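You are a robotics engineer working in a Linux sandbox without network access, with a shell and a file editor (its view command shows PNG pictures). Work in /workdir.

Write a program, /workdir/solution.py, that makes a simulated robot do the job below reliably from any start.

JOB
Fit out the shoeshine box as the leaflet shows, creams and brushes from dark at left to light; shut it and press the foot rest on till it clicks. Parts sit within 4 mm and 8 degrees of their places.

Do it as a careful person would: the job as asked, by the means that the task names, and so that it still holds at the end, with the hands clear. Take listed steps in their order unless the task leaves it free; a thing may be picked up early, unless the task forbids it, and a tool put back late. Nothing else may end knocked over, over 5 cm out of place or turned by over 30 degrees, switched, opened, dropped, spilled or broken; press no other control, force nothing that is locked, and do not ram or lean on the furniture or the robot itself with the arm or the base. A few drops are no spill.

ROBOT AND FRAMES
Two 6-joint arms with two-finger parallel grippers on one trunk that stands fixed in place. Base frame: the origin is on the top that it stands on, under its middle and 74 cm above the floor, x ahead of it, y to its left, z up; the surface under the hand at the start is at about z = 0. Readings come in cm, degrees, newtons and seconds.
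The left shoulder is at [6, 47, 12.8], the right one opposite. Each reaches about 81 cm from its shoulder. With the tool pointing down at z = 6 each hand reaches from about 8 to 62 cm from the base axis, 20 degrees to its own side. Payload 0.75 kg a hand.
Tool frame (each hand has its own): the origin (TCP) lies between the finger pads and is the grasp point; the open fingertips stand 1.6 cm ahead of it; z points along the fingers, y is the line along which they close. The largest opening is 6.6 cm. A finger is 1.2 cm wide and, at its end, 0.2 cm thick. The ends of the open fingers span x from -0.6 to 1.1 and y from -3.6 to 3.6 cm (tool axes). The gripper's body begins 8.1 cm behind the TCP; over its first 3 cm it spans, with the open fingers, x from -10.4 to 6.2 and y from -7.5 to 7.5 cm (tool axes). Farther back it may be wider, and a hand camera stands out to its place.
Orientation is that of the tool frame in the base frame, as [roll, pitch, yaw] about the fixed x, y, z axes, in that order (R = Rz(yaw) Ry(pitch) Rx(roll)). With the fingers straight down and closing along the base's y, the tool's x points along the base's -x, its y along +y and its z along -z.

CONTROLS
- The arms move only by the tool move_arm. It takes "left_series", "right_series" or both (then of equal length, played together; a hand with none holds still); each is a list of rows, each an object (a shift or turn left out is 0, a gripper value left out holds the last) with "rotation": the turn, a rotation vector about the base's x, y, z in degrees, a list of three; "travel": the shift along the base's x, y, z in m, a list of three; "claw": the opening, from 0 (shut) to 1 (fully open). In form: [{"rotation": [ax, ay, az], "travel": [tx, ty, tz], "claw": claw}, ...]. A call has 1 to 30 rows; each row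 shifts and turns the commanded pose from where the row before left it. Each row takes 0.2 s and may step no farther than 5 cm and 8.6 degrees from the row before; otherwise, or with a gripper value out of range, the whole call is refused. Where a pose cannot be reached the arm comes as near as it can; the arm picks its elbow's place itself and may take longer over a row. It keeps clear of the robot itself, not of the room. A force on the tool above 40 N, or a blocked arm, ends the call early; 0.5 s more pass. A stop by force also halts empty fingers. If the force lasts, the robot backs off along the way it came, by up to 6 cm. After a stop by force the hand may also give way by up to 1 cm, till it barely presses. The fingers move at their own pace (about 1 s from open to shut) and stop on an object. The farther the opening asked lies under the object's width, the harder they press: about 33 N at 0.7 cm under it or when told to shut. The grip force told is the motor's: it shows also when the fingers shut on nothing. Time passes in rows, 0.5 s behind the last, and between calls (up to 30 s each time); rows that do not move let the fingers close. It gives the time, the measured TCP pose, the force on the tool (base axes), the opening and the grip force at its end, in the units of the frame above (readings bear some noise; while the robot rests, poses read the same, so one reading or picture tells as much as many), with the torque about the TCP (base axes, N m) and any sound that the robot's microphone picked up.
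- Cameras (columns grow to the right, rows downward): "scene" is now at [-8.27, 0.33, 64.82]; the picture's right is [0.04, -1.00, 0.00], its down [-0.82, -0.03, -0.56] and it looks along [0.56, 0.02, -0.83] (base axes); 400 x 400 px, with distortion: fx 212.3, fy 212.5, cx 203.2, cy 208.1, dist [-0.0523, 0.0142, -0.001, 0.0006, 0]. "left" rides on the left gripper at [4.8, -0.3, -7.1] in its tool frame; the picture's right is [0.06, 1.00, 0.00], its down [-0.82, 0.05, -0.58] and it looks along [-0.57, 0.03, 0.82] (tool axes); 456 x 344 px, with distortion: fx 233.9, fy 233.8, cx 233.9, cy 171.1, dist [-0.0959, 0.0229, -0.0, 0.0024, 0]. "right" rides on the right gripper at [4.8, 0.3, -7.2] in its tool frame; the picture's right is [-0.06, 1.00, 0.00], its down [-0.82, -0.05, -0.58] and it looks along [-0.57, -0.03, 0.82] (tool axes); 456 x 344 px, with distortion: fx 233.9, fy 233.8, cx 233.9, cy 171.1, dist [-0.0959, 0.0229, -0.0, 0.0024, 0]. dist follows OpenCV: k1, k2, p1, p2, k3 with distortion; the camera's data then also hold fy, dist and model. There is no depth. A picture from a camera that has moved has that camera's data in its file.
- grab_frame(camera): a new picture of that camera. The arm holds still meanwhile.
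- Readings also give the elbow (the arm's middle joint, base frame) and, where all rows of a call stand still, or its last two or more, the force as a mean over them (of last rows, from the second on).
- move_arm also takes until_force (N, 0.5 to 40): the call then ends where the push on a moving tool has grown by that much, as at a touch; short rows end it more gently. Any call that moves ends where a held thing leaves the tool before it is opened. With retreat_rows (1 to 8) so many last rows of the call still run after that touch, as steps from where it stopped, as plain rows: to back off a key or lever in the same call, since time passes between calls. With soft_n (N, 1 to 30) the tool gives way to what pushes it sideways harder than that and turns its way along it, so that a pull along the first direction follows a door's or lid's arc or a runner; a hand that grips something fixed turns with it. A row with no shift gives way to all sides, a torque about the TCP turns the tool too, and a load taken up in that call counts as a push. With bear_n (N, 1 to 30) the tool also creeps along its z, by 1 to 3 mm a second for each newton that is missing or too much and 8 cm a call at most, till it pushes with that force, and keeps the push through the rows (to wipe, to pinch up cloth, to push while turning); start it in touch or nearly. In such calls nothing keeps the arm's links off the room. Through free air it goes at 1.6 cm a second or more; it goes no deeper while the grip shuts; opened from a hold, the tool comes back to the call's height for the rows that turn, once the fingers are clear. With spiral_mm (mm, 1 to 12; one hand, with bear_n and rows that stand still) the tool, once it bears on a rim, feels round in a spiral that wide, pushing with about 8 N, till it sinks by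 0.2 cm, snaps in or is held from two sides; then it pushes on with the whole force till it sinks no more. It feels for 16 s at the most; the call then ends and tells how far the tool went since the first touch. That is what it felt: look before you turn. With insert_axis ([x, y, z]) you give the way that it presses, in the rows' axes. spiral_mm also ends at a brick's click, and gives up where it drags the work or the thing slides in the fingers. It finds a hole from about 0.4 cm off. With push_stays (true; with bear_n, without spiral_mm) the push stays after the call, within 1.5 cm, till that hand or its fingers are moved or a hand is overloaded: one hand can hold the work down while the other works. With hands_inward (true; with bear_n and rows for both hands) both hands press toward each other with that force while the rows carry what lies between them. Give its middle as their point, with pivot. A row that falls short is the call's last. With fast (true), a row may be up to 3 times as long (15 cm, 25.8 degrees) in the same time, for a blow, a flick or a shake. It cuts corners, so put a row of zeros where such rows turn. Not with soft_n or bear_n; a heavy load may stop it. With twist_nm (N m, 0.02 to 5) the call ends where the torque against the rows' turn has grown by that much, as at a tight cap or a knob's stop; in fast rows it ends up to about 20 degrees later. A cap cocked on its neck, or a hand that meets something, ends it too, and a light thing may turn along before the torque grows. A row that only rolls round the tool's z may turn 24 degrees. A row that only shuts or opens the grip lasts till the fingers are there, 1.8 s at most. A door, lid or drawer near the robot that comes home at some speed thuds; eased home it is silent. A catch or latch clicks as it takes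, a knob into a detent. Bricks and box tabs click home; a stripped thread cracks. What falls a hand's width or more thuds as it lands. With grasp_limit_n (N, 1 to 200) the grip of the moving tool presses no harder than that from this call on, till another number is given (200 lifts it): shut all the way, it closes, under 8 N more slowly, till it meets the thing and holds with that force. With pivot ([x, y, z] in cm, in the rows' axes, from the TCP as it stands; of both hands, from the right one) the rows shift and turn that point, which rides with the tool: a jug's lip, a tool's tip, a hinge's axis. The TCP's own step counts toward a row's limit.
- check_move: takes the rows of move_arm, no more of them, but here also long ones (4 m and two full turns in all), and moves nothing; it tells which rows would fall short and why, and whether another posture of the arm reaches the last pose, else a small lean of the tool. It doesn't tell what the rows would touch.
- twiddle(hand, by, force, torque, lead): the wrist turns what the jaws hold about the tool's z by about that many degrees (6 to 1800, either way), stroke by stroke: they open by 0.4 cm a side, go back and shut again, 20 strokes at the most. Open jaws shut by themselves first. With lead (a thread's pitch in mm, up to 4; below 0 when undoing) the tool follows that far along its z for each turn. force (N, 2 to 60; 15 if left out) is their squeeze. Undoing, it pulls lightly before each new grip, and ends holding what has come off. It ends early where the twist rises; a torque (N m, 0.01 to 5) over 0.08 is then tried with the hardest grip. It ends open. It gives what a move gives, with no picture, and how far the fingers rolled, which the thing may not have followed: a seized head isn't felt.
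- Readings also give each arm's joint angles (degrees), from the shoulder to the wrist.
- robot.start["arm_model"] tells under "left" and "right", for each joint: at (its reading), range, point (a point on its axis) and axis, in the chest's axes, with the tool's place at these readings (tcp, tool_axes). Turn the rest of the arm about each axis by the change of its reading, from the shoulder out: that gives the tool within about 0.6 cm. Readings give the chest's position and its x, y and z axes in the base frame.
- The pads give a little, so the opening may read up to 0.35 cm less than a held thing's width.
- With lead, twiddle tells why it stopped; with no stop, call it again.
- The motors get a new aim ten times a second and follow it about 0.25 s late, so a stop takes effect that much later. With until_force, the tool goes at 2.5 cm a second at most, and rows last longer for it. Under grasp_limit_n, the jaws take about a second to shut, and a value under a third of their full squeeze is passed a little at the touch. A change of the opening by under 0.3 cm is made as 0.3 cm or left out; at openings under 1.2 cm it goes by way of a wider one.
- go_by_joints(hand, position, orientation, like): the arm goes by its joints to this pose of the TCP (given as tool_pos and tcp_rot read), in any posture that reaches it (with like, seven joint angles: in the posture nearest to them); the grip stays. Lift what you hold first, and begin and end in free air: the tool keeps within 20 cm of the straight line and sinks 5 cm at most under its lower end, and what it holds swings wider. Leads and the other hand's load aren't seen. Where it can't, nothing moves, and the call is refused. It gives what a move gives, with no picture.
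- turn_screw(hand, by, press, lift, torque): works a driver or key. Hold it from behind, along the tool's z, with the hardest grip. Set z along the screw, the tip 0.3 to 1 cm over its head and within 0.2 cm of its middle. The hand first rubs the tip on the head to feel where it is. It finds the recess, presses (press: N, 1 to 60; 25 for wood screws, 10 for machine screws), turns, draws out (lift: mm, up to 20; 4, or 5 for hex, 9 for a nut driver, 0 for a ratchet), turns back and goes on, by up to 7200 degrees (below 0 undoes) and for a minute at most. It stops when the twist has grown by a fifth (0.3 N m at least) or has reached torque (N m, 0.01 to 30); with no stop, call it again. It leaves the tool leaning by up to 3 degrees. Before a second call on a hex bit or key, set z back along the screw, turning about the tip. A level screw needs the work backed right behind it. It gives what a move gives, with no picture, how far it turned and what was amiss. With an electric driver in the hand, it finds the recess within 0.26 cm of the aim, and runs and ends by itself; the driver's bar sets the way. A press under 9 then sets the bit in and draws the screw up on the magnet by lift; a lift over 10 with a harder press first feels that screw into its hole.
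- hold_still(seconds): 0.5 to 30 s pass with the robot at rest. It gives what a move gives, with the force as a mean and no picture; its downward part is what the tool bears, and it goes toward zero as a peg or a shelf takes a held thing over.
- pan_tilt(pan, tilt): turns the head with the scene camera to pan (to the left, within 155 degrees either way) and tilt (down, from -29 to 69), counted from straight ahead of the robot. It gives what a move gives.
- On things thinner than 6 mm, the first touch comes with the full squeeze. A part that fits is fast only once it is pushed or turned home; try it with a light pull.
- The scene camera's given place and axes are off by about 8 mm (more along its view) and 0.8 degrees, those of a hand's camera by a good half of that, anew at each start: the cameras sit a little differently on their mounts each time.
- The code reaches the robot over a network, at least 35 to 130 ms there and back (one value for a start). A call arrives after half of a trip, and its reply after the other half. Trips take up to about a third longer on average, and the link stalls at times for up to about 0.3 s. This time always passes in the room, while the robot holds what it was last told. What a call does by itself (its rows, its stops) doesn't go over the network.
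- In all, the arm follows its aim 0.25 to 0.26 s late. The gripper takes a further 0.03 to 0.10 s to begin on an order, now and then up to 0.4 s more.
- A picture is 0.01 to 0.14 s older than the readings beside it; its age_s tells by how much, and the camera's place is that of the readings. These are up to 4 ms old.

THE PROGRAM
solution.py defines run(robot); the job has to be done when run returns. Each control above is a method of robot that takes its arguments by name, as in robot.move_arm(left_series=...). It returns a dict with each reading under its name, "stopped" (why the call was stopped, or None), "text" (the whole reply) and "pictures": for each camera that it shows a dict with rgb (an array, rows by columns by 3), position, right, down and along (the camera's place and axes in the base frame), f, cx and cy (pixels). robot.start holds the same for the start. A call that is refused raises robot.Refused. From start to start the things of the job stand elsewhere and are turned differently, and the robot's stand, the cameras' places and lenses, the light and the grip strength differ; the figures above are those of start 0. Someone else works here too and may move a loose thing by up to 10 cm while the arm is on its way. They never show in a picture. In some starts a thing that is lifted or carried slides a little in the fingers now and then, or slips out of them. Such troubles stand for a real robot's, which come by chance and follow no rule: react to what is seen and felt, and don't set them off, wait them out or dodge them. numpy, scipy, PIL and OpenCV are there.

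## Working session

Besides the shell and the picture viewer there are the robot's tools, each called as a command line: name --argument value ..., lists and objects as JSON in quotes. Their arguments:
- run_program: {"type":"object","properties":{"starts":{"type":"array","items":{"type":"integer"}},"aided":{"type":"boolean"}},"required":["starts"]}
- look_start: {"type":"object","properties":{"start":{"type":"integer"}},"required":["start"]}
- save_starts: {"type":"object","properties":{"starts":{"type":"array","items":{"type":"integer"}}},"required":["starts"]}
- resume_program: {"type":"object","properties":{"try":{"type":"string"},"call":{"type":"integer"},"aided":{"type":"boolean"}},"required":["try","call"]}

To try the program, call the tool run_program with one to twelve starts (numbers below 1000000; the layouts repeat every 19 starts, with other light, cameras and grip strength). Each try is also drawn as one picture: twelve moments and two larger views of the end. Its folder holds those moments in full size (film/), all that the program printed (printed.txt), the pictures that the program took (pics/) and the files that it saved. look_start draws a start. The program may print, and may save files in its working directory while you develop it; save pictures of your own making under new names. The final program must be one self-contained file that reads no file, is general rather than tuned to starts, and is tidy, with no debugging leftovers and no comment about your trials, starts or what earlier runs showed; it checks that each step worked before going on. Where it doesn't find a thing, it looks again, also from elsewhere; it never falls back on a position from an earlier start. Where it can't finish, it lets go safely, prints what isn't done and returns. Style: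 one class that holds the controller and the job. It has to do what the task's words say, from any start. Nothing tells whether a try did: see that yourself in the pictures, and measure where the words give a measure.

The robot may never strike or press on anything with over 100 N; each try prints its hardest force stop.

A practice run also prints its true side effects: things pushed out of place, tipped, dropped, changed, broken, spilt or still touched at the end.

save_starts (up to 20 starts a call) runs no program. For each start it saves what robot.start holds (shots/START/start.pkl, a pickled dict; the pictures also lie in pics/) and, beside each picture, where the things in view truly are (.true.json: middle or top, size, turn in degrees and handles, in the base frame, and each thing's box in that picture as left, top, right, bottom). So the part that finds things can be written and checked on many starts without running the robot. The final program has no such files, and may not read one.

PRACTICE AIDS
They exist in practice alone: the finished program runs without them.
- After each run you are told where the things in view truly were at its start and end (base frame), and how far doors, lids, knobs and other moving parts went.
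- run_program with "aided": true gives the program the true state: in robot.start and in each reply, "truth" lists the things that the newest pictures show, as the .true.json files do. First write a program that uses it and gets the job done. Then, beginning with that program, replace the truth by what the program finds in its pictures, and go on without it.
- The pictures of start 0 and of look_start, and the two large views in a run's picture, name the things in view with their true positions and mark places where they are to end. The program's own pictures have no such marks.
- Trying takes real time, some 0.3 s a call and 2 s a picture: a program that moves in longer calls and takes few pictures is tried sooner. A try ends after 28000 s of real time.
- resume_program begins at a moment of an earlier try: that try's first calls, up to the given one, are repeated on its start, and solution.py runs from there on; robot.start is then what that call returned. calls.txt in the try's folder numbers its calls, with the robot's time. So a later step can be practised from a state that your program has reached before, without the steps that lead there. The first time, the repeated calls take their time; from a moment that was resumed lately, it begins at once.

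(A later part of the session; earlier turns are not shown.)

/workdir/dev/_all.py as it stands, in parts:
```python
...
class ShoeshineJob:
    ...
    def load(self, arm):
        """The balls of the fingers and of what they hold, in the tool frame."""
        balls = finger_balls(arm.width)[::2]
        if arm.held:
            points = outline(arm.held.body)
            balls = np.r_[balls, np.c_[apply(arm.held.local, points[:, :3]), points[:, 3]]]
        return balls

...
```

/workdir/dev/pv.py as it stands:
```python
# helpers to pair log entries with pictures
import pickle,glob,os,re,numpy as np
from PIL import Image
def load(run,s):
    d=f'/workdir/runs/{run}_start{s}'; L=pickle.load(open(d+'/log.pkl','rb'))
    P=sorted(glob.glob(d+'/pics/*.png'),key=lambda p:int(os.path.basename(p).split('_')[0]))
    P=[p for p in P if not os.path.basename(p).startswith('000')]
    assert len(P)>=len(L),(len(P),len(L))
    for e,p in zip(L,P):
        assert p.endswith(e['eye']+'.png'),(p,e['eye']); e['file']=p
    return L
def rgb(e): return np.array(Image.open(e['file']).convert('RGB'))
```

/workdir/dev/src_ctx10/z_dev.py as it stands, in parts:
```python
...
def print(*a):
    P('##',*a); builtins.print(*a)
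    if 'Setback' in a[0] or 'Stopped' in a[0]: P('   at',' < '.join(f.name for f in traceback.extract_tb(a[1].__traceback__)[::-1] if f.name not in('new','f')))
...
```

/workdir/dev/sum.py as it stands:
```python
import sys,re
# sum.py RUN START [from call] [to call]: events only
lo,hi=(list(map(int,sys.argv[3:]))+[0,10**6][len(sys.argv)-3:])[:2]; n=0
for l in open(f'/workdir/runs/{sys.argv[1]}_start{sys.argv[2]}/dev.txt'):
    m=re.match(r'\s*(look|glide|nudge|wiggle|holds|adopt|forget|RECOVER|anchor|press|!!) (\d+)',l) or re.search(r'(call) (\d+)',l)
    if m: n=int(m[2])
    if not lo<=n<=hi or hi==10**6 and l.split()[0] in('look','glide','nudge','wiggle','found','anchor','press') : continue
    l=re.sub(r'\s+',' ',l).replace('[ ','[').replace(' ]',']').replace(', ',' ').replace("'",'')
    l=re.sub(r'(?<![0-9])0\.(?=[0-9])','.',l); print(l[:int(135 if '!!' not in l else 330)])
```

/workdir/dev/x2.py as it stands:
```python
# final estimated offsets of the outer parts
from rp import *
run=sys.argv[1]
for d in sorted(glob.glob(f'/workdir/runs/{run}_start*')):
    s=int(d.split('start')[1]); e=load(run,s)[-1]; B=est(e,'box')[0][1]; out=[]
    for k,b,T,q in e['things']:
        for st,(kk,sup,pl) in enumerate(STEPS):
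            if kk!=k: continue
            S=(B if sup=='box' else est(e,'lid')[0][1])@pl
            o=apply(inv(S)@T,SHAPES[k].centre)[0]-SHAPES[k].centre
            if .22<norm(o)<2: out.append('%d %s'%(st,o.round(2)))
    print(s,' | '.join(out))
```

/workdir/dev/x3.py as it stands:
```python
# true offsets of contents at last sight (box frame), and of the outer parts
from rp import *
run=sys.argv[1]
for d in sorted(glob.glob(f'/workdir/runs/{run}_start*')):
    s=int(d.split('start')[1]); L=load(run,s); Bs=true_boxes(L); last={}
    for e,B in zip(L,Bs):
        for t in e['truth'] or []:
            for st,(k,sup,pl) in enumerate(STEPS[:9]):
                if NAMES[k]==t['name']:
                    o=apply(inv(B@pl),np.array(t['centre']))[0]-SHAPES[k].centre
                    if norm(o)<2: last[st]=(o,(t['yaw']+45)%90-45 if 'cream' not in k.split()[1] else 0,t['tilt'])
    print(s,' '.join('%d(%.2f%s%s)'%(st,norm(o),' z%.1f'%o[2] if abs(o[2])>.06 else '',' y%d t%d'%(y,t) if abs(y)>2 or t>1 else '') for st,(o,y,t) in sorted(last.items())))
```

run_program --starts '[56,57,58,59,60,61,62,63,64,65]' --aided true

```text
start 56: the program ran to its end; ended at 1210 s after 670 calls; force stops 0; side effects: none; picture: runs/025_start56/film.png
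truly, at the start (base frame, cm): long divider middle [63.0, -1.0, 2.9], turned 90.0 degrees; short divider middle [39.0, 21.0, 2.9], turned 90.0 degrees; short divider middle [39.0, 26.0, 2.9], turned 90.0 degrees; short divider middle [39.0, 31.0, 2.9], turned 90.0 degrees; black shoe cream middle [49.0, 30.5, 3.5], turned 90.0 degrees; brown shoe cream middle [49.0, 38.5, 3.5], turned 90.0 degrees; white shoe cream middle [49.0, 22.5, 3.5], turned 90.0 degrees; black shine brush middle [63.2, 37.5, 2.6], turned 90.0 degrees; cream shine brush middle [56.0, 37.5, 2.6], turned 90.0 degrees; round dauber middle [56.5, 21.0, 5.5], turned 90.0 degrees; round dauber middle [56.5, 27.0, 5.5], turned 90.0 degrees; shoe horn middle [39.0, 39.0, 6.2], turned 90.0 degrees; shoeshine lid middle [50.5, -29.8, 3.7], turned 180.0 degrees; foot rest middle [63.3, 23.1, 2.3], turned 90.0 degrees; shoeshine box leaflet middle [19.8, 6.4, 13.3], turned 89.0 degrees; shoeshine box middle [47.0, -0.2, 4.6], turned 90.0 degrees
truly, at the end (base frame, cm): round dauber middle [43.9, 14.4, 6.3], turned 57.0 degrees; round dauber middle [50.3, 14.4, 6.3], turned 44.0 degrees; shoe horn middle [47.1, -15.4, 7.0], turned -90.0 degrees; shoeshine lid middle [47.0, -0.6, 10.4], turned -90.0 degrees; foot rest middle [47.0, -0.5, 13.5], turned 90.0 degrees; yellow t-shirt middle [32.6, -56.4, 3.2], its own corners (two of the hem, then the upper outer ends) [[41.4, -55.6, 0.2], [34.1, -56.9, 0.1], [28.1, -46.6, 0.1], [38.5, -64.0, 0.1]], the middle of its top edge [23.9, -54.1, 0.2], 22% lying open
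Done. Farthest off its place: the dauber by 2.9 mm, the dauber by 2.2 degrees.

start 57: the program ran to its end; ended at 1209 s after 702 calls; force stops 0; side effects: none; picture: runs/025_start57/film.png
truly, at the start (base frame, cm): long divider middle [63.0, -1.0, 2.9], turned 90.0 degrees; short divider middle [39.0, 21.0, 2.9], turned 90.0 degrees; short divider middle [39.0, 26.0, 2.9], turned 90.0 degrees; short divider middle [39.0, 31.0, 2.9], turned 90.0 degrees; black shoe cream middle [49.0, 30.5, 3.5], turned 90.0 degrees; brown shoe cream middle [49.0, 38.5, 3.5], turned 90.0 degrees; white shoe cream middle [49.0, 22.5, 3.5], turned 90.0 degrees; black shine brush middle [63.2, 37.5, 2.6], turned 90.0 degrees; cream shine brush middle [56.0, 37.5, 2.6], turned 90.0 degrees; round dauber middle [56.5, 21.0, 5.5], turned 90.0 degrees; round dauber middle [56.5, 27.0, 5.5], turned 90.0 degrees; shoe horn middle [39.0, 39.0, 6.2], turned 90.0 degrees; shoeshine lid middle [50.5, -29.8, 3.7], turned 180.0 degrees; foot rest middle [63.3, 23.1, 2.3], turned 90.0 degrees; shoeshine box leaflet middle [19.7, 5.7, 13.3], turned 84.0 degrees; shoeshine box middle [47.0, -0.2, 4.6], turned 90.0 degrees
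truly, at the end (base frame, cm): round dauber middle [43.9, 14.4, 6.3], turned 60.0 degrees; round dauber middle [50.2, 14.4, 6.3], turned 47.0 degrees; shoe horn middle [47.1, -15.4, 7.0], turned 90.0 degrees; shoeshine lid middle [47.1, -0.6, 10.4], turned -90.0 degrees; foot rest middle [47.1, -0.4, 13.5], turned 89.0 degrees; yellow t-shirt middle [32.6, -56.4, 3.2], its own corners (two of the hem, then the upper outer ends) [[41.4, -55.6, 0.2], [34.1, -56.9, 0.1], [28.1, -46.6, 0.1], [38.5, -64.0, 0.1]], the middle of its top edge [23.9, -54.1, 0.2], 22% lying open
Setback: not where it was: white cream
Done. Farthest off its place: the dauber by 3.1 mm, the cream brush by 1.0 degrees.

start 58: the program ran to its end; ended at 1281 s after 730 calls; force stops 0; side effects: none; picture: runs/025_start58/film.png
truly, at the start (base frame, cm): long divider middle [63.0, -1.0, 2.9], turned 90.0 degrees; short divider middle [39.0, 21.0, 2.9], turned 90.0 degrees; short divider middle [39.0, 26.0, 2.9], turned 90.0 degrees; short divider middle [39.0, 31.0, 2.9], turned 90.0 degrees; black shoe cream middle [49.0, 30.5, 3.5], turned 90.0 degrees; brown shoe cream middle [49.0, 38.5, 3.5], turned 90.0 degrees; white shoe cream middle [49.0, 22.5, 3.5], turned 90.0 degrees; black shine brush middle [63.2, 37.5, 2.6], turned 90.0 degrees; cream shine brush middle [56.0, 37.5, 2.6], turned 90.0 degrees; round dauber middle [56.5, 21.0, 5.5], turned 90.0 degrees; round dauber middle [56.5, 27.0, 5.5], turned 90.0 degrees; shoe horn middle [39.0, 39.0, 6.2], turned 90.0 degrees; shoeshine lid middle [50.5, -29.8, 3.7], turned 180.0 degrees; foot rest middle [63.3, 23.1, 2.3], turned 90.0 degrees; shoeshine box middle [47.0, -0.2, 4.6], turned 90.0 degrees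; shoeshine box leaflet middle [19.6, 9.7, 13.3], turned 87.0 degrees
truly, at the end (base frame, cm): round dauber middle [43.8, 14.4, 6.3], turned -28.0 degrees; round dauber middle [50.3, 14.3, 6.3], turned 36.0 degrees; shoe horn middle [47.1, -15.2, 7.0], turned 90.0 degrees; shoeshine lid middle [46.9, -0.6, 10.4], turned -90.0 degrees; foot rest middle [46.9, -0.4, 13.5], turned 90.0 degrees; yellow t-shirt middle [32.6, -56.4, 3.2], its own corners (two of the hem, then the upper outer ends) [[41.4, -55.6, 0.2], [34.1, -56.9, 0.1], [28.1, -46.6, 0.1], [38.5, -64.0, 0.1]], the middle of its top edge [23.9, -54.1, 0.2], 22% lying open
Setback: the fingers do not get around the black cream
Setback: the foot rest has slipped out of the fingers
Setback: the fingers do not get around the foot rest
Done. Farthest off its place: the dauber by 4.9 mm, the dauber by 1.9 degrees.

start 59: the program ran to its end; ended at 1158 s after 664 calls; force stops 0; side effects: none; picture: runs/025_start59/film.png
truly, at the start (base frame, cm): long divider middle [63.0, -1.0, 2.9], turned 90.0 degrees; short divider middle [39.0, 21.0, 2.9], turned 90.0 degrees; short divider middle [39.0, 26.0, 2.9], turned 90.0 degrees; short divider middle [39.0, 31.0, 2.9], turned 90.0 degrees; black shoe cream middle [49.0, 30.5, 3.5], turned 90.0 degrees; brown shoe cream middle [49.0, 38.5, 3.5], turned 90.0 degrees; white shoe cream middle [49.0, 22.5, 3.5], turned 90.0 degrees; black shine brush middle [63.2, 37.5, 2.6], turned 90.0 degrees; cream shine brush middle [56.0, 37.5, 2.6], turned 90.0 degrees; round dauber middle [56.5, 21.0, 5.5], turned 90.0 degrees; round dauber middle [56.5, 27.0, 5.5], turned 90.0 degrees; shoe horn middle [39.0, 39.0, 6.2], turned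 90.0 degrees; shoeshine lid middle [50.5, -29.8, 3.7], turned 180.0 degrees; foot rest middle [63.3, 23.1, 2.3], turned 90.0 degrees; shoeshine box leaflet middle [20.1, -6.0, 13.3], turned 96.0 degrees; shoeshine box middle [47.0, -0.2, 4.6], turned 90.0 degrees
truly, at the end (base frame, cm): round dauber middle [44.2, 14.2, 6.3], turned 54.0 degrees; round dauber middle [50.6, 14.1, 6.3], turned 28.0 degrees; shoe horn middle [47.2, -15.4, 7.0], turned 90.0 degrees; shoeshine lid middle [47.3, -0.8, 10.4], turned -90.0 degrees; foot rest middle [47.3, -0.6, 13.5], turned 90.0 degrees; yellow t-shirt middle [32.6, -56.4, 3.2], its own corners (two of the hem, then the upper outer ends) [[41.4, -55.6, 0.2], [34.1, -56.9, 0.1], [28.1, -46.6, 0.1], [38.5, -64.0, 0.1]], the middle of its top edge [23.9, -54.1, 0.2], 22% lying open
Setback: the fingers do not get around the long divider
Done. Farthest off its place: the short divider by 4.3 mm, the short divider by 1.5 degrees.

start 60: the program ran to its end; ended at 1325 s after 761 calls; force stops 0; side effects: none; picture: runs/025_start60/film.png
truly, at the start (base frame, cm): long divider middle [63.0, -1.0, 2.9], turned 90.0 degrees; short divider middle [39.0, 21.0, 2.9], turned 90.0 degrees; short divider middle [39.0, 26.0, 2.9], turned 90.0 degrees; short divider middle [39.0, 31.0, 2.9], turned 90.0 degrees; black shoe cream middle [49.0, 30.5, 3.5], turned 90.0 degrees; brown shoe cream middle [49.0, 38.5, 3.5], turned 90.0 degrees; white shoe cream middle [49.0, 22.5, 3.5], turned 90.0 degrees; black shine brush middle [63.2, 37.5, 2.6], turned 90.0 degrees; cream shine brush middle [56.0, 37.5, 2.6], turned 90.0 degrees; round dauber middle [56.5, 21.0, 5.5], turned 90.0 degrees; round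 dauber middle [56.5, 27.0, 5.5], turned 90.0 degrees; shoe horn middle [39.0, 39.0, 6.2], turned 90.0 degrees; shoeshine lid middle [50.5, -29.8, 3.7], turned 180.0 degrees; foot rest middle [63.3, 23.1, 2.3], turned 90.0 degrees; shoeshine box middle [47.0, -0.2, 4.6], turned 90.0 degrees; shoeshine box leaflet middle [19.4, 11.5, 13.3], turned 94.0 degrees
truly, at the end (base frame, cm): round dauber middle [43.7, 14.4, 6.3], turned 59.0 degrees; round dauber middle [50.1, 14.4, 6.3], turned 77.0 degrees; shoe horn middle [47.0, -15.2, 7.0], turned 91.0 degrees; shoeshine lid middle [47.1, -0.4, 10.4], turned -90.0 degrees; foot rest middle [47.1, -0.3, 13.5], turned 90.0 degrees; yellow t-shirt middle [32.6, -56.4, 3.2], its own corners (two of the hem, then the upper outer ends) [[41.4, -55.6, 0.2], [34.1, -56.9, 0.1], [28.1, -46.6, 0.1], [38.5, -64.0, 0.1]], the middle of its top edge [23.9, -54.1, 0.2], 22% lying open
Setback: the fingers missed the shoe horn
Done. Farthest off its place: the short divider by 3.3 mm, the dauber by 2.4 degrees.

start 61: the program ran to its end; ended at 1238 s after 702 calls; force stops 0; side effects: none; picture: runs/025_start61/film.png
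truly, at the start (base frame, cm): long divider middle [63.0, -1.0, 2.9], turned 90.0 degrees; short divider middle [39.0, 21.0, 2.9], turned 90.0 degrees; short divider middle [39.0, 26.0, 2.9], turned 90.0 degrees; short divider middle [39.0, 31.0, 2.9], turned 90.0 degrees; black shoe cream middle [49.0, 30.5, 3.5], turned 90.0 degrees; brown shoe cream middle [49.0, 38.5, 3.5], turned 90.0 degrees; white shoe cream middle [49.0, 22.5, 3.5], turned 90.0 degrees; black shine brush middle [63.2, 37.5, 2.6], turned 90.0 degrees; cream shine brush middle [56.0, 37.5, 2.6], turned 90.0 degrees; round dauber middle [56.5, 21.0, 5.5], turned 90.0 degrees; round dauber middle [56.5, 27.0, 5.5], turned 90.0 degrees; shoe horn middle [39.0, 39.0, 6.2], turned 90.0 degrees; shoeshine lid middle [50.5, -29.8, 3.7], turned 180.0 degrees; foot rest middle [63.3, 23.1, 2.3], turned 90.0 degrees; shoeshine box middle [47.0, -0.2, 4.6], turned 90.0 degrees; shoeshine box leaflet middle [18.6, 9.5, 13.3], turned 91.0 degrees
truly, at the end (base frame, cm): round dauber middle [43.8, 14.4, 6.3], turned -30.0 degrees; round dauber middle [50.2, 14.4, 6.3], turned -56.0 degrees; shoe horn middle [47.1, -15.2, 7.0], turned 91.0 degrees; shoeshine lid middle [46.9, -0.6, 10.4], turned -90.0 degrees; foot rest middle [46.9, -0.4, 13.5], turned 90.0 degrees; yellow t-shirt middle [32.6, -56.4, 3.2], its own corners (two of the hem, then the upper outer ends) [[41.4, -55.6, 0.2], [34.1, -56.9, 0.1], [28.1, -46.6, 0.1], [38.5, -64.0, 0.1]], the middle of its top edge [23.9, -54.1, 0.2], 22% lying open
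Setback: the white cream has slipped out of the fingers
Done. Farthest off its place: the foot rest by 3.5 mm, the lid by 2.7 degrees.

start 62: the program ran to its end; ended at 1250 s after 712 calls; force stops 0; side effects: none; picture: runs/025_start62/film.png
truly, at the start (base frame, cm): long divider middle [63.0, -1.0, 2.9], turned 90.0 degrees; short divider middle [39.0, 21.0, 2.9], turned 90.0 degrees; short divider middle [39.0, 26.0, 2.9], turned 90.0 degrees; short divider middle [39.0, 31.0, 2.9], turned 90.0 degrees; black shoe cream middle [49.0, 30.5, 3.5], turned 90.0 degrees; brown shoe cream middle [49.0, 38.5, 3.5], turned 90.0 degrees; white shoe cream middle [49.0, 22.5, 3.5], turned 90.0 degrees; black shine brush middle [63.2, 37.5, 2.6], turned 90.0 degrees; cream shine brush middle [56.0, 37.5, 2.6], turned 90.0 degrees; round dauber middle [56.5, 21.0, 5.5], turned 90.0 degrees; round dauber middle [56.5, 27.0, 5.5], turned 90.0 degrees; shoe horn middle [39.0, 39.0, 6.2], turned 90.0 degrees; shoeshine lid middle [50.5, -29.8, 3.7], turned 180.0 degrees; foot rest middle [63.3, 23.1, 2.3], turned 90.0 degrees; shoeshine box leaflet middle [20.6, 4.3, 13.3], turned 86.0 degrees; shoeshine box middle [47.0, -0.2, 4.6], turned 90.0 degrees
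truly, at the end (base frame, cm): round dauber middle [43.8, 14.4, 6.3], turned 58.0 degrees; round dauber middle [50.2, 14.4, 6.3], turned 18.0 degrees; shoe horn middle [47.1, -15.3, 7.0], turned 91.0 degrees; shoeshine lid middle [47.0, -0.6, 10.4], turned -90.0 degrees; foot rest middle [47.0, -0.4, 13.5], turned 90.0 degrees; yellow t-shirt middle [32.6, -56.4, 3.2], its own corners (two of the hem, then the upper outer ends) [[41.4, -55.6, 0.2], [34.1, -56.9, 0.1], [28.1, -46.6, 0.1], [38.5, -64.0, 0.1]], the middle of its top edge [23.9, -54.1, 0.2], 22% lying open
Setback: the foot rest has slipped out of the fingers
Done. Farthest off its place: the dauber by 3.6 mm, the cream brush by 1.2 degrees.

start 63: the program ran to its end; ended at 1144 s after 665 calls; force stops 0; side effects: none; picture: runs/025_start63/film.png
truly, at the start (base frame, cm): long divider middle [63.0, -1.0, 2.9], turned 90.0 degrees; short divider middle [39.0, 21.0, 2.9], turned 90.0 degrees; short divider middle [39.0, 26.0, 2.9], turned 90.0 degrees; short divider middle [39.0, 31.0, 2.9], turned 90.0 degrees; black shoe cream middle [49.0, 30.5, 3.5], turned 90.0 degrees; brown shoe cream middle [49.0, 38.5, 3.5], turned 90.0 degrees; white shoe cream middle [49.0, 22.5, 3.5], turned 90.0 degrees; black shine brush middle [63.2, 37.5, 2.6], turned 90.0 degrees; cream shine brush middle [56.0, 37.5, 2.6], turned 90.0 degrees; round dauber middle [56.5, 21.0, 5.5], turned 90.0 degrees; round dauber middle [56.5, 27.0, 5.5], turned 90.0 degrees; shoe horn middle [39.0, 39.0, 6.2], turned 90.0 degrees; shoeshine lid middle [50.5, -29.8, 3.7], turned 180.0 degrees; foot rest middle [63.3, 23.1, 2.3], turned 90.0 degrees; shoeshine box leaflet middle [19.2, 3.2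, 13.3], turned 94.0 degrees; shoeshine box middle [47.0, -0.2, 4.6], turned 90.0 degrees
truly, at the end (base frame, cm): round dauber middle [43.8, 14.5, 6.3], turned 56.0 degrees; round dauber middle [50.1, 14.5, 6.3], turned 18.0 degrees; shoe horn middle [47.0, -15.3, 7.0], turned 90.0 degrees; shoeshine lid middle [46.9, -0.5, 10.4], turned -90.0 degrees; foot rest middle [46.9, -0.4, 13.5], turned 90.0 degrees; yellow t-shirt middle [32.6, -56.4, 3.2], its own corners (two of the hem, then the upper outer ends) [[41.4, -55.6, 0.2], [34.1, -56.9, 0.1], [28.1, -46.6, 0.1], [38.5, -64.0, 0.1]], the middle of its top edge [23.9, -54.1, 0.2], 22% lying open
Done. Farthest off its place: the short divider by 3.7 mm, the long divider by 2.6 degrees.

start 64: the program ran to its end; ended at 1278 s after 693 calls; force stops 0; side effects: none; picture: runs/025_start64/film.png
truly, at the start (base frame, cm): long divider middle [63.0, -1.0, 2.9], turned 90.0 degrees; short divider middle [39.0, 21.0, 2.9], turned 90.0 degrees; short divider middle [39.0, 26.0, 2.9], turned 90.0 degrees; short divider middle [39.0, 31.0, 2.9], turned 90.0 degrees; black shoe cream middle [49.0, 30.5, 3.5], turned 90.0 degrees; brown shoe cream middle [49.0, 38.5, 3.5], turned 90.0 degrees; white shoe cream middle [49.0, 22.5, 3.5], turned 90.0 degrees; black shine brush middle [63.2, 37.5, 2.6], turned 90.0 degrees; cream shine brush middle [56.0, 37.5, 2.6], turned 90.0 degrees; round dauber middle [56.5, 21.0, 5.5], turned 90.0 degrees; round dauber middle [56.5, 27.0, 5.5], turned 90.0 degrees; shoe horn middle [39.0, 39.0, 6.2], turned 90.0 degrees; shoeshine lid middle [50.5, -29.8, 3.7], turned 180.0 degrees; foot rest middle [63.3, 23.1, 2.3], turned 90.0 degrees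; shoeshine box leaflet middle [20.3, 9.5, 13.3], turned 87.0 degrees; shoeshine box middle [47.0, -0.2, 4.6], turned 90.0 degrees
truly, at the end (base frame, cm): round dauber middle [43.7, 14.4, 6.3], turned 63.0 degrees; round dauber middle [50.3, 14.3, 6.3], turned 12.0 degrees; shoe horn middle [47.0, -15.3, 7.0], turned 90.0 degrees; shoeshine lid middle [47.0, -0.5, 10.4], turned -90.0 degrees; foot rest middle [47.0, -0.4, 13.5], turned 90.0 degrees; yellow t-shirt middle [32.6, -56.4, 3.2], its own corners (two of the hem, then the upper outer ends) [[41.4, -55.6, 0.2], [34.1, -56.9, 0.1], [28.1, -46.6, 0.1], [38.5, -64.0, 0.1]], the middle of its top edge [23.9, -54.1, 0.2], 22% lying open
Done. Farthest off its place: the dauber by 4.5 mm, the dauber by 2.8 degrees.

start 65: the program ran to its end; ended at 1285 s after 734 calls; force stops 0; side effects: none; picture: runs/025_start65/film.png
truly, at the start (base frame, cm): long divider middle [63.0, -1.0, 2.9], turned 90.0 degrees; short divider middle [39.0, 21.0, 2.9], turned 90.0 degrees; short divider middle [39.0, 26.0, 2.9], turned 90.0 degrees; short divider middle [39.0, 31.0, 2.9], turned 90.0 degrees; black shoe cream middle [49.0, 30.5, 3.5], turned 90.0 degrees; brown shoe cream middle [49.0, 38.5, 3.5], turned 90.0 degrees; white shoe cream middle [49.0, 22.5, 3.5], turned 90.0 degrees; black shine brush middle [63.2, 37.5, 2.6], turned 90.0 degrees; cream shine brush middle [56.0, 37.5, 2.6], turned 90.0 degrees; round dauber middle [56.5, 21.0, 5.5], turned 90.0 degrees; round dauber middle [56.5, 27.0, 5.5], turned 90.0 degrees; shoe horn middle [39.0, 39.0, 6.2], turned 90.0 degrees; shoeshine lid middle [50.5, -29.8, 3.7], turned 180.0 degrees; foot rest middle [63.3, 23.1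, 2.3], turned 90.0 degrees; shoeshine box middle [47.0, -0.2, 4.6], turned 90.0 degrees; shoeshine box leaflet middle [20.9, 13.5, 13.3], turned 92.0 degrees
truly, at the end (base frame, cm): round dauber middle [43.7, 14.4, 6.3], turned 112.0 degrees; round dauber middle [50.1, 14.4, 6.3], turned 6.0 degrees; shoe horn middle [47.0, -15.1, 7.0], turned 90.0 degrees; shoeshine lid middle [47.0, -0.4, 10.4], turned -90.0 degrees; foot rest middle [47.0, -0.2, 13.5], turned 90.0 degrees; yellow t-shirt middle [32.6, -56.4, 3.2], its own corners (two of the hem, then the upper outer ends) [[41.4, -55.6, 0.2], [34.1, -56.9, 0.1], [28.1, -46.6, 0.1], [38.5, -64.0, 0.1]], the middle of its top edge [23.9, -54.1, 0.2], 22% lying open
Setback: not where it was: black cream
Setback: the foot rest has slipped out of the fingers
Done. Farthest off its place: the dauber by 3.6 mm, the dauber by 1.6 degrees.
```

```bash
cd /workdir
python3 dev/x3.py 025; python3 dev/x2.py 025; python3 dev/s5.py 025 | tail -14
```

```text
56 0(0.10) 1(0.00) 2(0.00) 3(0.00) 4(0.10) 5(0.10) 6(0.14) 7(0.10) 8(0.00)
57 0(0.00) 1(0.00) 2(0.10) 3(0.14) 4(0.14) 5(0.10) 6(0.10) 7(0.20) 8(0.22)
58 0(0.10) 1(0.00) 2(0.00) 3(0.10) 4(0.00) 5(0.20) 6(0.14) 7(0.10) 8(0.14)
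59 0(0.10 y-1 t180) 1(0.10) 2(0.09) 3(0.03) 4(0.18) 5(0.12) 6(0.09) 7(0.07) 8(0.12)
60 0(0.00) 1(0.00) 2(0.10) 3(0.10) 4(0.10) 5(0.10) 6(0.00) 7(0.10) 8(0.14)
61 0(0.10) 1(0.10) 2(0.00) 3(0.00) 4(0.00) 5(0.10) 6(0.10) 7(0.20) 8(0.14)
62 0(0.00) 1(0.14) 2(0.10) 3(0.10) 4(0.10) 5(0.10) 6(0.14) 7(0.00) 8(0.00)
63 0(0.00) 1(0.00) 2(0.10) 3(0.00) 4(0.10) 5(0.14) 6(0.00) 7(0.10) 8(0.22)
64 0(0.00) 1(0.10) 2(0.14) 3(0.10) 4(0.00) 5(0.14) 6(0.10) 7(0.00) 8(0.00)
65 0(0.10) 1(0.10) 2(0.10) 3(0.10) 4(0.22) 5(0.10) 6(0.14) 7(0.10) 8(0.22)
56 11 [ 0.04  0.19 -0.22] | 12 [ 0.08  0.19 -0.18]
57 8 [ 0.15  0.23 -0.01] | 11 [0.01 0.05 0.24] | 12 [-0.06  0.18  0.24]
58 11 [ 0.04 -0.19 -0.45]
59 3 [0.05 0.04 0.42] | 0 [ 0.1  -0.19  0.25]
60 11 [-0.1   0.23 -0.  ] | 2 [ 0.15 -0.07  0.29] | 12 [-0.02  0.25 -0.16]
61 10 [-0.19 -0.   -0.29] | 12 [ 0.05 -0.1  -0.23] | 7 [-0.24  0.   -0.01]
62 12 [ 0.13 -0.09 -0.33]
63 8 [-0.03  0.22 -0.  ] | 11 [ 0.09  0.1  -0.27] | 3 [ 0.16 -0.    0.33]
64 11 [ 0.09  0.12 -0.42]
65 12 [ 0.22 -0.03 -0.29]
   62l pre( 0.03 -0.02 0.34) true( 0.10 -0.20) est( 0.05 -0.14)  | 63l pre( 0.02  0.06 0.15) true( 0.00  0.00) est( 0.06 -0.01) 
   64l pre( 0.09  0.00 0.25) true( 0.10  0.00) est( 0.10 -0.04)  | 65l pre(-0.10 -0.08 0.34) true(-0.10  0.00) est(-0.06 -0.07) 
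black brush
   56r pre( 0.20 -0.04 0.85) true( 0.00 -0.10) est( 0.02 -0.01)  | 57r pre(-0.01 -0.02 1.23) true(-0.20  0.00) est(-0.15  0.00) 
   58r pre( 0.12 -0.15 0.82) true(-0.10 -0.10) est(-0.08  0.02)  | 59r pre(-0.00  0.10 1.38) true( 0.01  0.07) est(-0.00  0.08) 
   60r pre( 0.14 -0.08 1.30) true( 0.00 -0.10) est( 0.04 -0.06)  | 61r pre( 0.17 -0.00 1.31) true(-0.20  0.00) est(-0.11  0.01) 
   62r pre( 0.15 -0.09 1.42) true(-0.10 -0.10) est(-0.03  0.02)  | 63r pre( 0.14 -0.05 0.91) true(-0.10  0.00) est(-0.08 -0.01) 
   64r pre( 0.07  0.06 0.76) true( 0.00  0.00) est(-0.05  0.10)  | 65r pre( 0.05  0.09 0.84) true( 0.00  0.10) est(-0.07  0.24) 
cream brush
   56l pre( 0.15 -0.10 0.90) true( 0.00  0.00) est( 0.04  0.04)  | 57l pre( 0.18  0.05 0.97) true( 0.10  0.20) est( 0.11  0.18) 
   58l pre( 0.15 -0.13 0.91) true( 0.10 -0.10) est( 0.13 -0.05)  | 59l pre( 0.18  0.03 1.05) true(-0.10  0.07) est(-0.04  0.12) 
   60l pre( 0.16 -0.08 1.07) true(-0.10 -0.10) est(-0.07 -0.01)  | 61l pre( 0.23  0.04 1.08) true( 0.10  0.10) est( 0.15  0.13) 
   62l pre( 0.14 -0.06 0.84) true( 0.00  0.00) est( 0.02 -0.04)  | 63l pre( 0.06  0.13 0.63) true(-0.10  0.20) est(-0.04  0.19) 
   64l pre( 0.09 -0.08 0.84) true( 0.00  0.00) est(-0.02 -0.01)  | 65l pre( 0.21  0.00 1.37) true( 0.20 -0.10) est( 0.18 -0.01) 
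```

```bash
cd /workdir && for r in 019 021 025; do for d in runs/${r}_start*; do echo -n "$d: "; awk '/^STEP/{on=($2==10)} on&&/^ plan/{printf "%s | ",$0} on&&/^ holds/{printf "w%s miss %s %s %s %s| ",$5,$7,$8,$9,$10} on&&/^##/{printf "%s | ",$0} END{print ""}' $d/dev.txt | sed 's/  */ /g' | cut -c1-330; done; done
```

```text
runs/019_start18:  plan left 2.19 p[63.6 25.7 3.4] z[ 0. -0.87 -0.5 ] cam[-0. 0.5 -0.9] [ -4. 61. 47. -62. 78. 103.] | w5.11 miss [ 0.08 0.05 0.07| ## Setback: the foot rest has slipped out of the fingers | plan left 0.88 p[64.6 27.6 2.9] z[ 0.02 -0.77 -0.64] cam[-0. 0.6 -0.8] [ -4. 61. 41. -51. 78. 96.] | w4.29 miss [-0.06 0.04 -0.26 0.21| 
runs/019_start19:  plan left 2.18 p[63.7 26. 3.3] z[-0. -0.87 -0.5 ] cam[ 0. 0.5 -0.9] [ -4. 61. 46. -62. 78. 103.] | w5.12 miss [-0.02 -0.01 -0.04 -0.1| 
runs/019_start32:  plan left 2.28 p[63.3 25.3 3.4] z[-0.01 -0.87 -0.5 ] cam[ 0. 0.5 -0.9] [ -4. 61. 47. -62. 78. 103.] | w5.11 miss [-0.01 -0.03 0. -0.07| 
runs/019_start40:  plan left 2.18 p[63.5 25.4 3.4] z[-0.01 -0.87 -0.5 ] cam[ 0. 0.5 -0.9] [ -4. 61. 46. -62. 78. 103.] | w5.1 miss [ 0.07 0.02 -0.02| 
runs/019_start41:  plan left 2.54 p[64.4 25.4 3.4] z[-0.01 -0.87 -0.5 ] cam[ 0. 0.5 -0.9] [ -4. 65. 39. -61. 80. 100.] | w5.1 miss [ 0.06 -0.04 0.02| 
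runs/019_start42: 
runs/019_start43:  plan left 2.16 p[63.4 26. 3.4] z[ 0.01 -0.87 -0.5 ] cam[-0. 0.5 -0.9] [ -4. 60. 49. -62. 78. 104.] | w5.12 miss [-0.11 -0.03 -0.06 0.24| 
runs/019_start44: 
runs/021_start48:  plan left 2.10 p[63.8 26.5 3.4] z[ 0.01 -0.87 -0.5 ] cam[-0. 0.5 -0.9] [ -3. 61. 46. -62. 78. 103.] | w5.12 miss [ 0.05 -0.06 -0.01| ## Setback: the foot rest has slipped out of the fingers | plan left 0.92 p[64.3 25.6 3. ] z[-0.02 -0.77 -0.64] cam[ 0. 0.6 -0.8] [ -6. 63. 37. -51. 80. 95.] | w4.33 miss [-0.07 0.02 -0.12 -0.52| 
runs/021_start49:  plan left 2.19 p[63.9 25.6 3.4] z[-0.01 -0.87 -0.5 ] cam[ 0. 0.5 -0.9] [ -4. 62. 44. -62. 79. 102.] | w5.11 miss [0.09 0.01 0.05 0.04| 
runs/021_start50:  plan left 2.21 p[63.4 25.5 3.4] z[-0. -0.87 -0.5 ] cam[ 0. 0.5 -0.9] [ -4. 60. 48. -62. 78. 104.] | w5.13 miss [ 0.03 0. -0.04| 
runs/021_start51:  plan left 2.36 p[63.4 25.1 3.4] z[-0.01 -0.87 -0.5 ] cam[ 0. 0.5 -0.9] [ -5. 61. 46. -62. 78. 103.] | w5.12 miss [ 0.11 0.01 -0.09| 
runs/021_start52:  plan left 2.24 p[63.1 26. 3.4] z[ 0. -0.87 -0.5 ] cam[-0. 0.5 -0.9] [ -4. 59. 50. -62. 77. 105.] | w5.1 miss [-0.18 0.08 -0.14 0.11| 
runs/021_start53:  plan left 2.09 p[63.7 25.7 3.4] z[-0. -0.87 -0.5 ] cam[ 0. 0.5 -0.9] [ -4. 61. 46. -62. 78. 103.] | w5.09 miss [ 0.09 -0.07 0.01| 
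runs/021_start54:  plan left 2.13 p[63.3 26.7 3.3] z[ 0.01 -0.87 -0.5 ] cam[-0. 0.5 -0.9] [ -3. 59. 50. -62. 78. 105.] | w5.11 miss [ 0.08 -0.01 -0.01| 
runs/021_start55:  plan left 2.14 p[64. 25.9 3.4] z[-0. -0.87 -0.5 ] cam[ 0. 0.5 -0.9] [ -4. 62. 44. -62. 79. 102.] | w5.1 miss [ 0.03 -0.02 -0.02| ## Setback: the foot rest has slipped out of the fingers | plan left 3.62 p[64.1 27. 3.1] z[ 0.04 -0.88 -0.47] cam[ 0.2 0.5 -0.9] [ -2. 60. 49. -64. 77. 118.] | w5.1 miss [ 0.13 -0.01 -0.1| ## Setback
runs/025_start56:  plan left 2.11 p[63.7 25.6 3.4] z[-0. -0.87 -0.5 ] cam[ 0. 0.5 -0.9] [ -4. 61. 46. -62. 78. 103.] | w5.1 miss [ 0.09 0.06 0.04| 
runs/025_start57:  plan left 2.17 p[63.5 26. 3.4] z[-0. -0.87 -0.5 ] cam[ 0. 0.5 -0.9] [ -4. 61. 47. -62. 78. 104.] | w5.12 miss [-0. -0.07 -0.03 -0.23| 
runs/025_start58:  plan left 2.17 p[63.1 26.2 3.4] z[ 0. -0.87 -0.5 ] cam[-0. 0.5 -0.9] [ -3. 59. 50. -62. 78. 105.] | w5.12 miss [ 0.06 0.02 -0.05| ## Setback: the foot rest has slipped out of the fingers | plan left 1.66 p[63.1 24.4 3. ] z[ 0.01 -0.77 -0.64] cam[-0. 0.6 -0.8] [ -7. 58. 48. -52. 74. 97.] | ## Setback: the fingers do not get arou
runs/025_start59:  plan left 2.12 p[63.5 25.4 3.4] z[-0.01 -0.87 -0.5 ] cam[ 0. 0.5 -0.9] [ -4. 61. 46. -62. 79. 103.] | w5.11 miss [-0.06 -0.03 -0.13 0.1| 
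runs/025_start60:  plan left 2.39 p[64.3 25.4 3.4] z[-0.01 -0.87 -0.5 ] cam[ 0. 0.5 -0.9] [ -4. 64. 41. -61. 80. 101.] | w5.12 miss [-0.17 0.08 -0.1 -0.3| 
runs/025_start61:  plan left 2.11 p[63.6 25.4 3.4] z[-0.01 -0.87 -0.5 ] cam[ 0. 0.5 -0.9] [ -4. 61. 46. -62. 78. 103.] | w5.12 miss [ 0. 0.03 -0.12| 
runs/025_start62:  plan left 2.16 p[63.5 26. 3.4] z[ 0. -0.87 -0.5 ] cam[-0. 0.5 -0.9] [ -4. 60. 47. -62. 78. 104.] | w5.11 miss [ 0.07 -0.01 -0.06| ## Setback: the foot rest has slipped out of the fingers | plan left 0.91 p[64.3 26.7 3. ] z[-0.01 -0.77 -0.64] cam[ 0. 0.6 -0.8] [ -5. 62. 40. -51. 79. 96.] | w4.29 miss [-0.11 0.01 -0.14 -0.06| 
runs/025_start63:  plan left 2.15 p[62.9 25.7 3.4] z[-0. -0.87 -0.5 ] cam[ 0. 0.5 -0.9] [ -4. 59. 50. -62. 77. 105.] | w5.12 miss [ 0.05 0.07 -0.03| 
runs/025_start64:  plan left 2.15 p[63.1 25.8 3.4] z[ 0. -0.87 -0.5 ] cam[-0. 0.5 -0.9] [ -4. 59. 50. -62. 77. 105.] | w5.13 miss [-0.11 -0.01 -0.02 0.01| 
runs/025_start65:  plan left 2.12 p[63.4 25.8 3.4] z[ 0.01 -0.87 -0.5 ] cam[-0. 0.5 -0.9] [ -4. 60. 49. -62. 77. 104.] | w5.12 miss [ 0. -0.09 0.06| ## Setback: the foot rest has slipped out of the fingers | plan left 1.55 p[64.2 24.4 2.9] z[-0.01 -0.77 -0.64] cam[ 0. 0.6 -0.8] [ -7. 62. 38. -51. 78. 94.] | w4.32 miss [ 0.03 0.07 -0.11| 
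```

```bash
cd /workdir
python3 dev/sum.py 025 59 0 60 | cut -c1-200 | grep -v found | tail -32; cat > dev/t23.py <<'EOF'
exec(open('/workdir/dev/rp.py').read())
for run in ('019','021','025'):
  for d in sorted(glob.glob(f'/workdir/runs/{run}_start*')):
    s=int(d.split('start')[1]); L=load(run,s); out=[]; fin={}
    for e in L:
        for t in e['truth'] or []:
            if t['name']=='foot rest' and e['step']==10 and t['centre'][2]>2.5 and len(out)<4: out.append('%d z%.1f t%d w%.2f'%(e['n'],t['centre'][2],t['tilt'],e['arms'][0][1]))
            if abs(t['centre'][0]-47)<9 and abs(t['centre'][1])<13 and t['centre'][2]<4 and ('brush' in t['name'] or 'short' in t['name']): fin[t['name'][:5]+str(round(t['centre'][1]/4))]=round(t['yaw'])
    print(run,s,'SLIP' if 'foot rest has slipped' in open(d+'/dev.txt').read() else '    ',' | '.join(out),[fin[k] for k in sorted(fin)])
EOF
python3 dev/t23.py
```

```text
 adopt 18 left black brush [63.8 37.1 .9 0. 0. -179.] q.65 g3.0 sh.99 sc72 
 look 20 left box .67 | q .55 [39.32 25.83 .9 0. 0. -90.26] bad: [] 
 adopt 20 left shoe horn [39.4 38.9 .9 -0. 0. -179.5] q.69 g2.1 sh.62 sc39 
 look 23 right box .67 | q .68 [62.89 -1.6 .9 .01 -.01 -.75] bad: [] 
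 look 26 left box .74 | q .62 [39.39 38.78 .9 0. -.01 179.3] bad: [] 
 adopt 26 left short divider [39.2 30.8 .9 -0. -0. 89.9] q.56 g3.0 sh1.00 sc39 
 look 28 left box .86 | q .51 [39.25 30.76 .9 0. -0. 89.28] bad: [] 
STEP 0 long divider call 28 clock 67.8 cpu 15 
 plan right 4.68 p[62.8 -12.9 4.5] z[.01 .87 -.5] cam[-0. -.5 -.9] [17. 64. 37. 62. 69. -92.] 
 look 32 scene box .66 | None None bad: [] 
 look 33 right box .78 | q .65 [62.92 -1.62 .89 .05 -.02 -.91] bad: [] 
 look 35 right box .79 | q .68 [62.94 -1.65 .88 .11 .07 -.87] bad: [] 
## Setback: the fingers do not get around the long divider 
 at take_hold < pick_up < do_step < work 
RECOVER 38 
 forget 40 long divider [62.9 -1.7 .9 .1 .1 -.9] 
 look 41 scene box .66 | None None bad: [] 
 look 43 left box .65 | None None bad: [] 
 hint [62.9 -1.5 2.9] 
 look 47 right box .64 | None None bad: [] 
 hint [62.9 -1.5 2.9] 
 look 49 right box .69 | None None bad: [] 
 adopt 49 right long divider [62.9 -1.6 4.9 -180. 1.1 -.1] together sc212 c[62.9 -1.6 2.9] tilt 180 TRUE [([63.0 -1.0 2.9] 0)] 
STEP 0 long divider call 49 clock 114.7 cpu 26 
 plan right 5.65 p[62.7 -12.7 3.9] z[.08 .76 -.64] cam[-.1 -.6 -.8] [19. 60. 41. 51. 64. -83.] 
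 look 53 scene box .66 | None None bad: [] 
 look 54 right box .73 | q .67 [62.86 -1.62 4.82 179.7 -1.08 .23] bad: [] 
 look 56 right box .77 | q .68 [62.86 -1.66 4.83 179.87 -1.25 .26] bad: [] 
 shut 58 right .57 
 holds 58 right width .57 miss [.01 -.14 -.04 -3.97 -.29 -3.41] 
 look 60 right box .86 | q .83 [63.26 -1.47 6.97 178.83 -8.64 -1.46] bad: [] 
 way .88 p[-0. 11.1 1.1] z[0. -.77 .64] cam[-0. .6 .8] -> p[0. 6.5 3.2] z[0. -.34 -.94] cam[0. .9 -.3] at [42. -4. 10. 21. -70. -162.] 
019 18 SLIP 508 z4.2 t1 w5.11 | 531 z4.5 t1 w4.29 | 535 z16.8 t1 w4.29 | 536 z16.8 t1 w4.29 [91, 90, -90, -90, 90]
019 19      901 z4.6 t0 w5.12 | 905 z16.5 t1 w5.12 | 906 z16.5 t1 w5.12 | 908 z15.9 t0 w5.12 [91, 91, -90, 91, 90]
019 32      613 z4.3 t1 w5.11 | 617 z16.9 t0 w5.11 | 618 z16.9 t0 w5.11 | 620 z15.9 t1 w5.11 [90, 90, -90, 90, 90]
019 40      490 z4.4 t1 w5.10 | 494 z16.8 t0 w5.10 | 495 z16.8 t0 w5.10 | 497 z16.0 t0 w5.10 [88, 91, 90, 90, 90]
019 41      563 z4.4 t1 w5.10 | 567 z16.7 t1 w5.10 | 568 z16.7 t1 w5.10 | 570 z16.1 t1 w5.10 [89, 91, -91, 90, 90]
019 42       [89, 90, -90, 90, 90]
019 43      552 z4.3 t1 w5.12 | 556 z17.2 t0 w5.12 | 557 z17.2 t0 w5.12 | 559 z16.0 t0 w5.12 [90, 90, -90, -90, 90]
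019 44       [90, -90, 90, -90]
021 48 SLIP 496 z4.3 t1 w5.12 | 521 z4.7 t1 w4.33 | 525 z16.7 t0 w4.33 | 526 z16.7 t0 w4.33 [88, 91, -91, 90, -91]
021 49      505 z4.3 t1 w5.11 | 509 z16.5 t0 w5.11 | 510 z16.5 t0 w5.11 | 513 z15.8 t0 w5.11 [89, 90, -90, -90, 90]
021 50      515 z4.7 t1 w5.13 | 519 z16.4 t1 w5.13 | 520 z16.4 t1 w5.13 | 522 z16.3 t1 w5.13 [89, 91, -90, 90, 90]
021 51      593 z4.3 t1 w5.10 | 597 z16.6 t1 w5.12 | 598 z16.6 t1 w5.12 | 600 z15.8 t0 w5.12 [92, 89, -90, 90, 90]
021 52      633 z4.5 t1 w5.10 | 637 z16.6 t1 w5.10 | 638 z16.6 t1 w5.10 | 641 z15.9 t1 w5.10 [89, 91, -90, 90, 90]
021 53      483 z4.4 t1 w5.09 | 487 z16.6 t1 w5.09 | 488 z16.6 t1 w5.09 | 491 z15.7 t0 w5.09 [90, 90, -90, 90, -90]
021 54      500 z4.4 t1 w5.11 | 504 z16.7 t1 w5.11 | 505 z16.6 t1 w5.11 | 508 z16.2 t1 w5.11 [89, 90, -90, -90, 90]
021 55 SLIP 523 z4.3 t1 w5.10 | 549 z4.5 t1 w5.10 | 553 z9.4 t1 w5.10 | 554 z9.4 t1 w5.10 [89, 91, -90, 91, 90]
025 56      503 z4.3 t1 w5.10 | 507 z16.9 t0 w5.10 | 508 z16.9 t0 w5.10 | 510 z16.1 t0 w5.10 [89, 91, -90, -90, 89]
025 57      541 z4.3 t1 w5.12 | 545 z16.6 t0 w5.12 | 546 z16.6 t0 w5.12 | 548 z16.1 t0 w5.12 [90, 91, -90, -90, 90]
025 58 SLIP 519 z4.4 t1 w5.12 | 562 z4.5 t1 w4.35 | 566 z16.4 t2 w4.33 | 567 z16.4 t2 w4.33 [89, 91, -90, 89, 90]
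025 59      498 z4.2 t1 w5.11 | 502 z16.8 t1 w5.11 | 503 z16.8 t1 w5.11 | 505 z16.1 t1 w5.11 [89, 90, 89, 90, 89]
025 60      512 z4.4 t1 w5.12 | 516 z17.0 t0 w5.12 | 517 z16.9 t0 w5.12 | 520 z16.0 t0 w5.12 [91, 90, -90, 90, 90]
025 61      527 z4.4 t1 w5.12 | 531 z16.8 t1 w5.12 | 532 z16.8 t1 w5.12 | 534 z15.8 t1 w5.12 [89, 91, -89, -90, 90]
025 62 SLIP 522 z4.2 t5 w5.11 | 549 z4.3 t2 w4.29 | 553 z16.7 t1 w4.29 | 554 z16.7 t1 w4.29 [89, 91, -90, -90, 90]
025 63      485 z4.5 t1 w5.12 | 489 z16.7 t0 w5.12 | 490 z16.7 t0 w5.12 | 493 z15.8 t0 w5.12 [89, 91, -90, 90, -90]
025 64      515 z4.3 t2 w5.13 | 519 z16.6 t0 w5.13 | 520 z16.6 t0 w5.13 | 523 z16.0 t0 w5.13 [89, 91, -90, 90, 90]
025 65 SLIP 529 z4.3 t1 w5.12 | 555 z4.6 t1 w4.32 | 559 z16.9 t1 w4.32 | 560 z16.9 t1 w4.32 [89, 90, -90, 90, 90]
```

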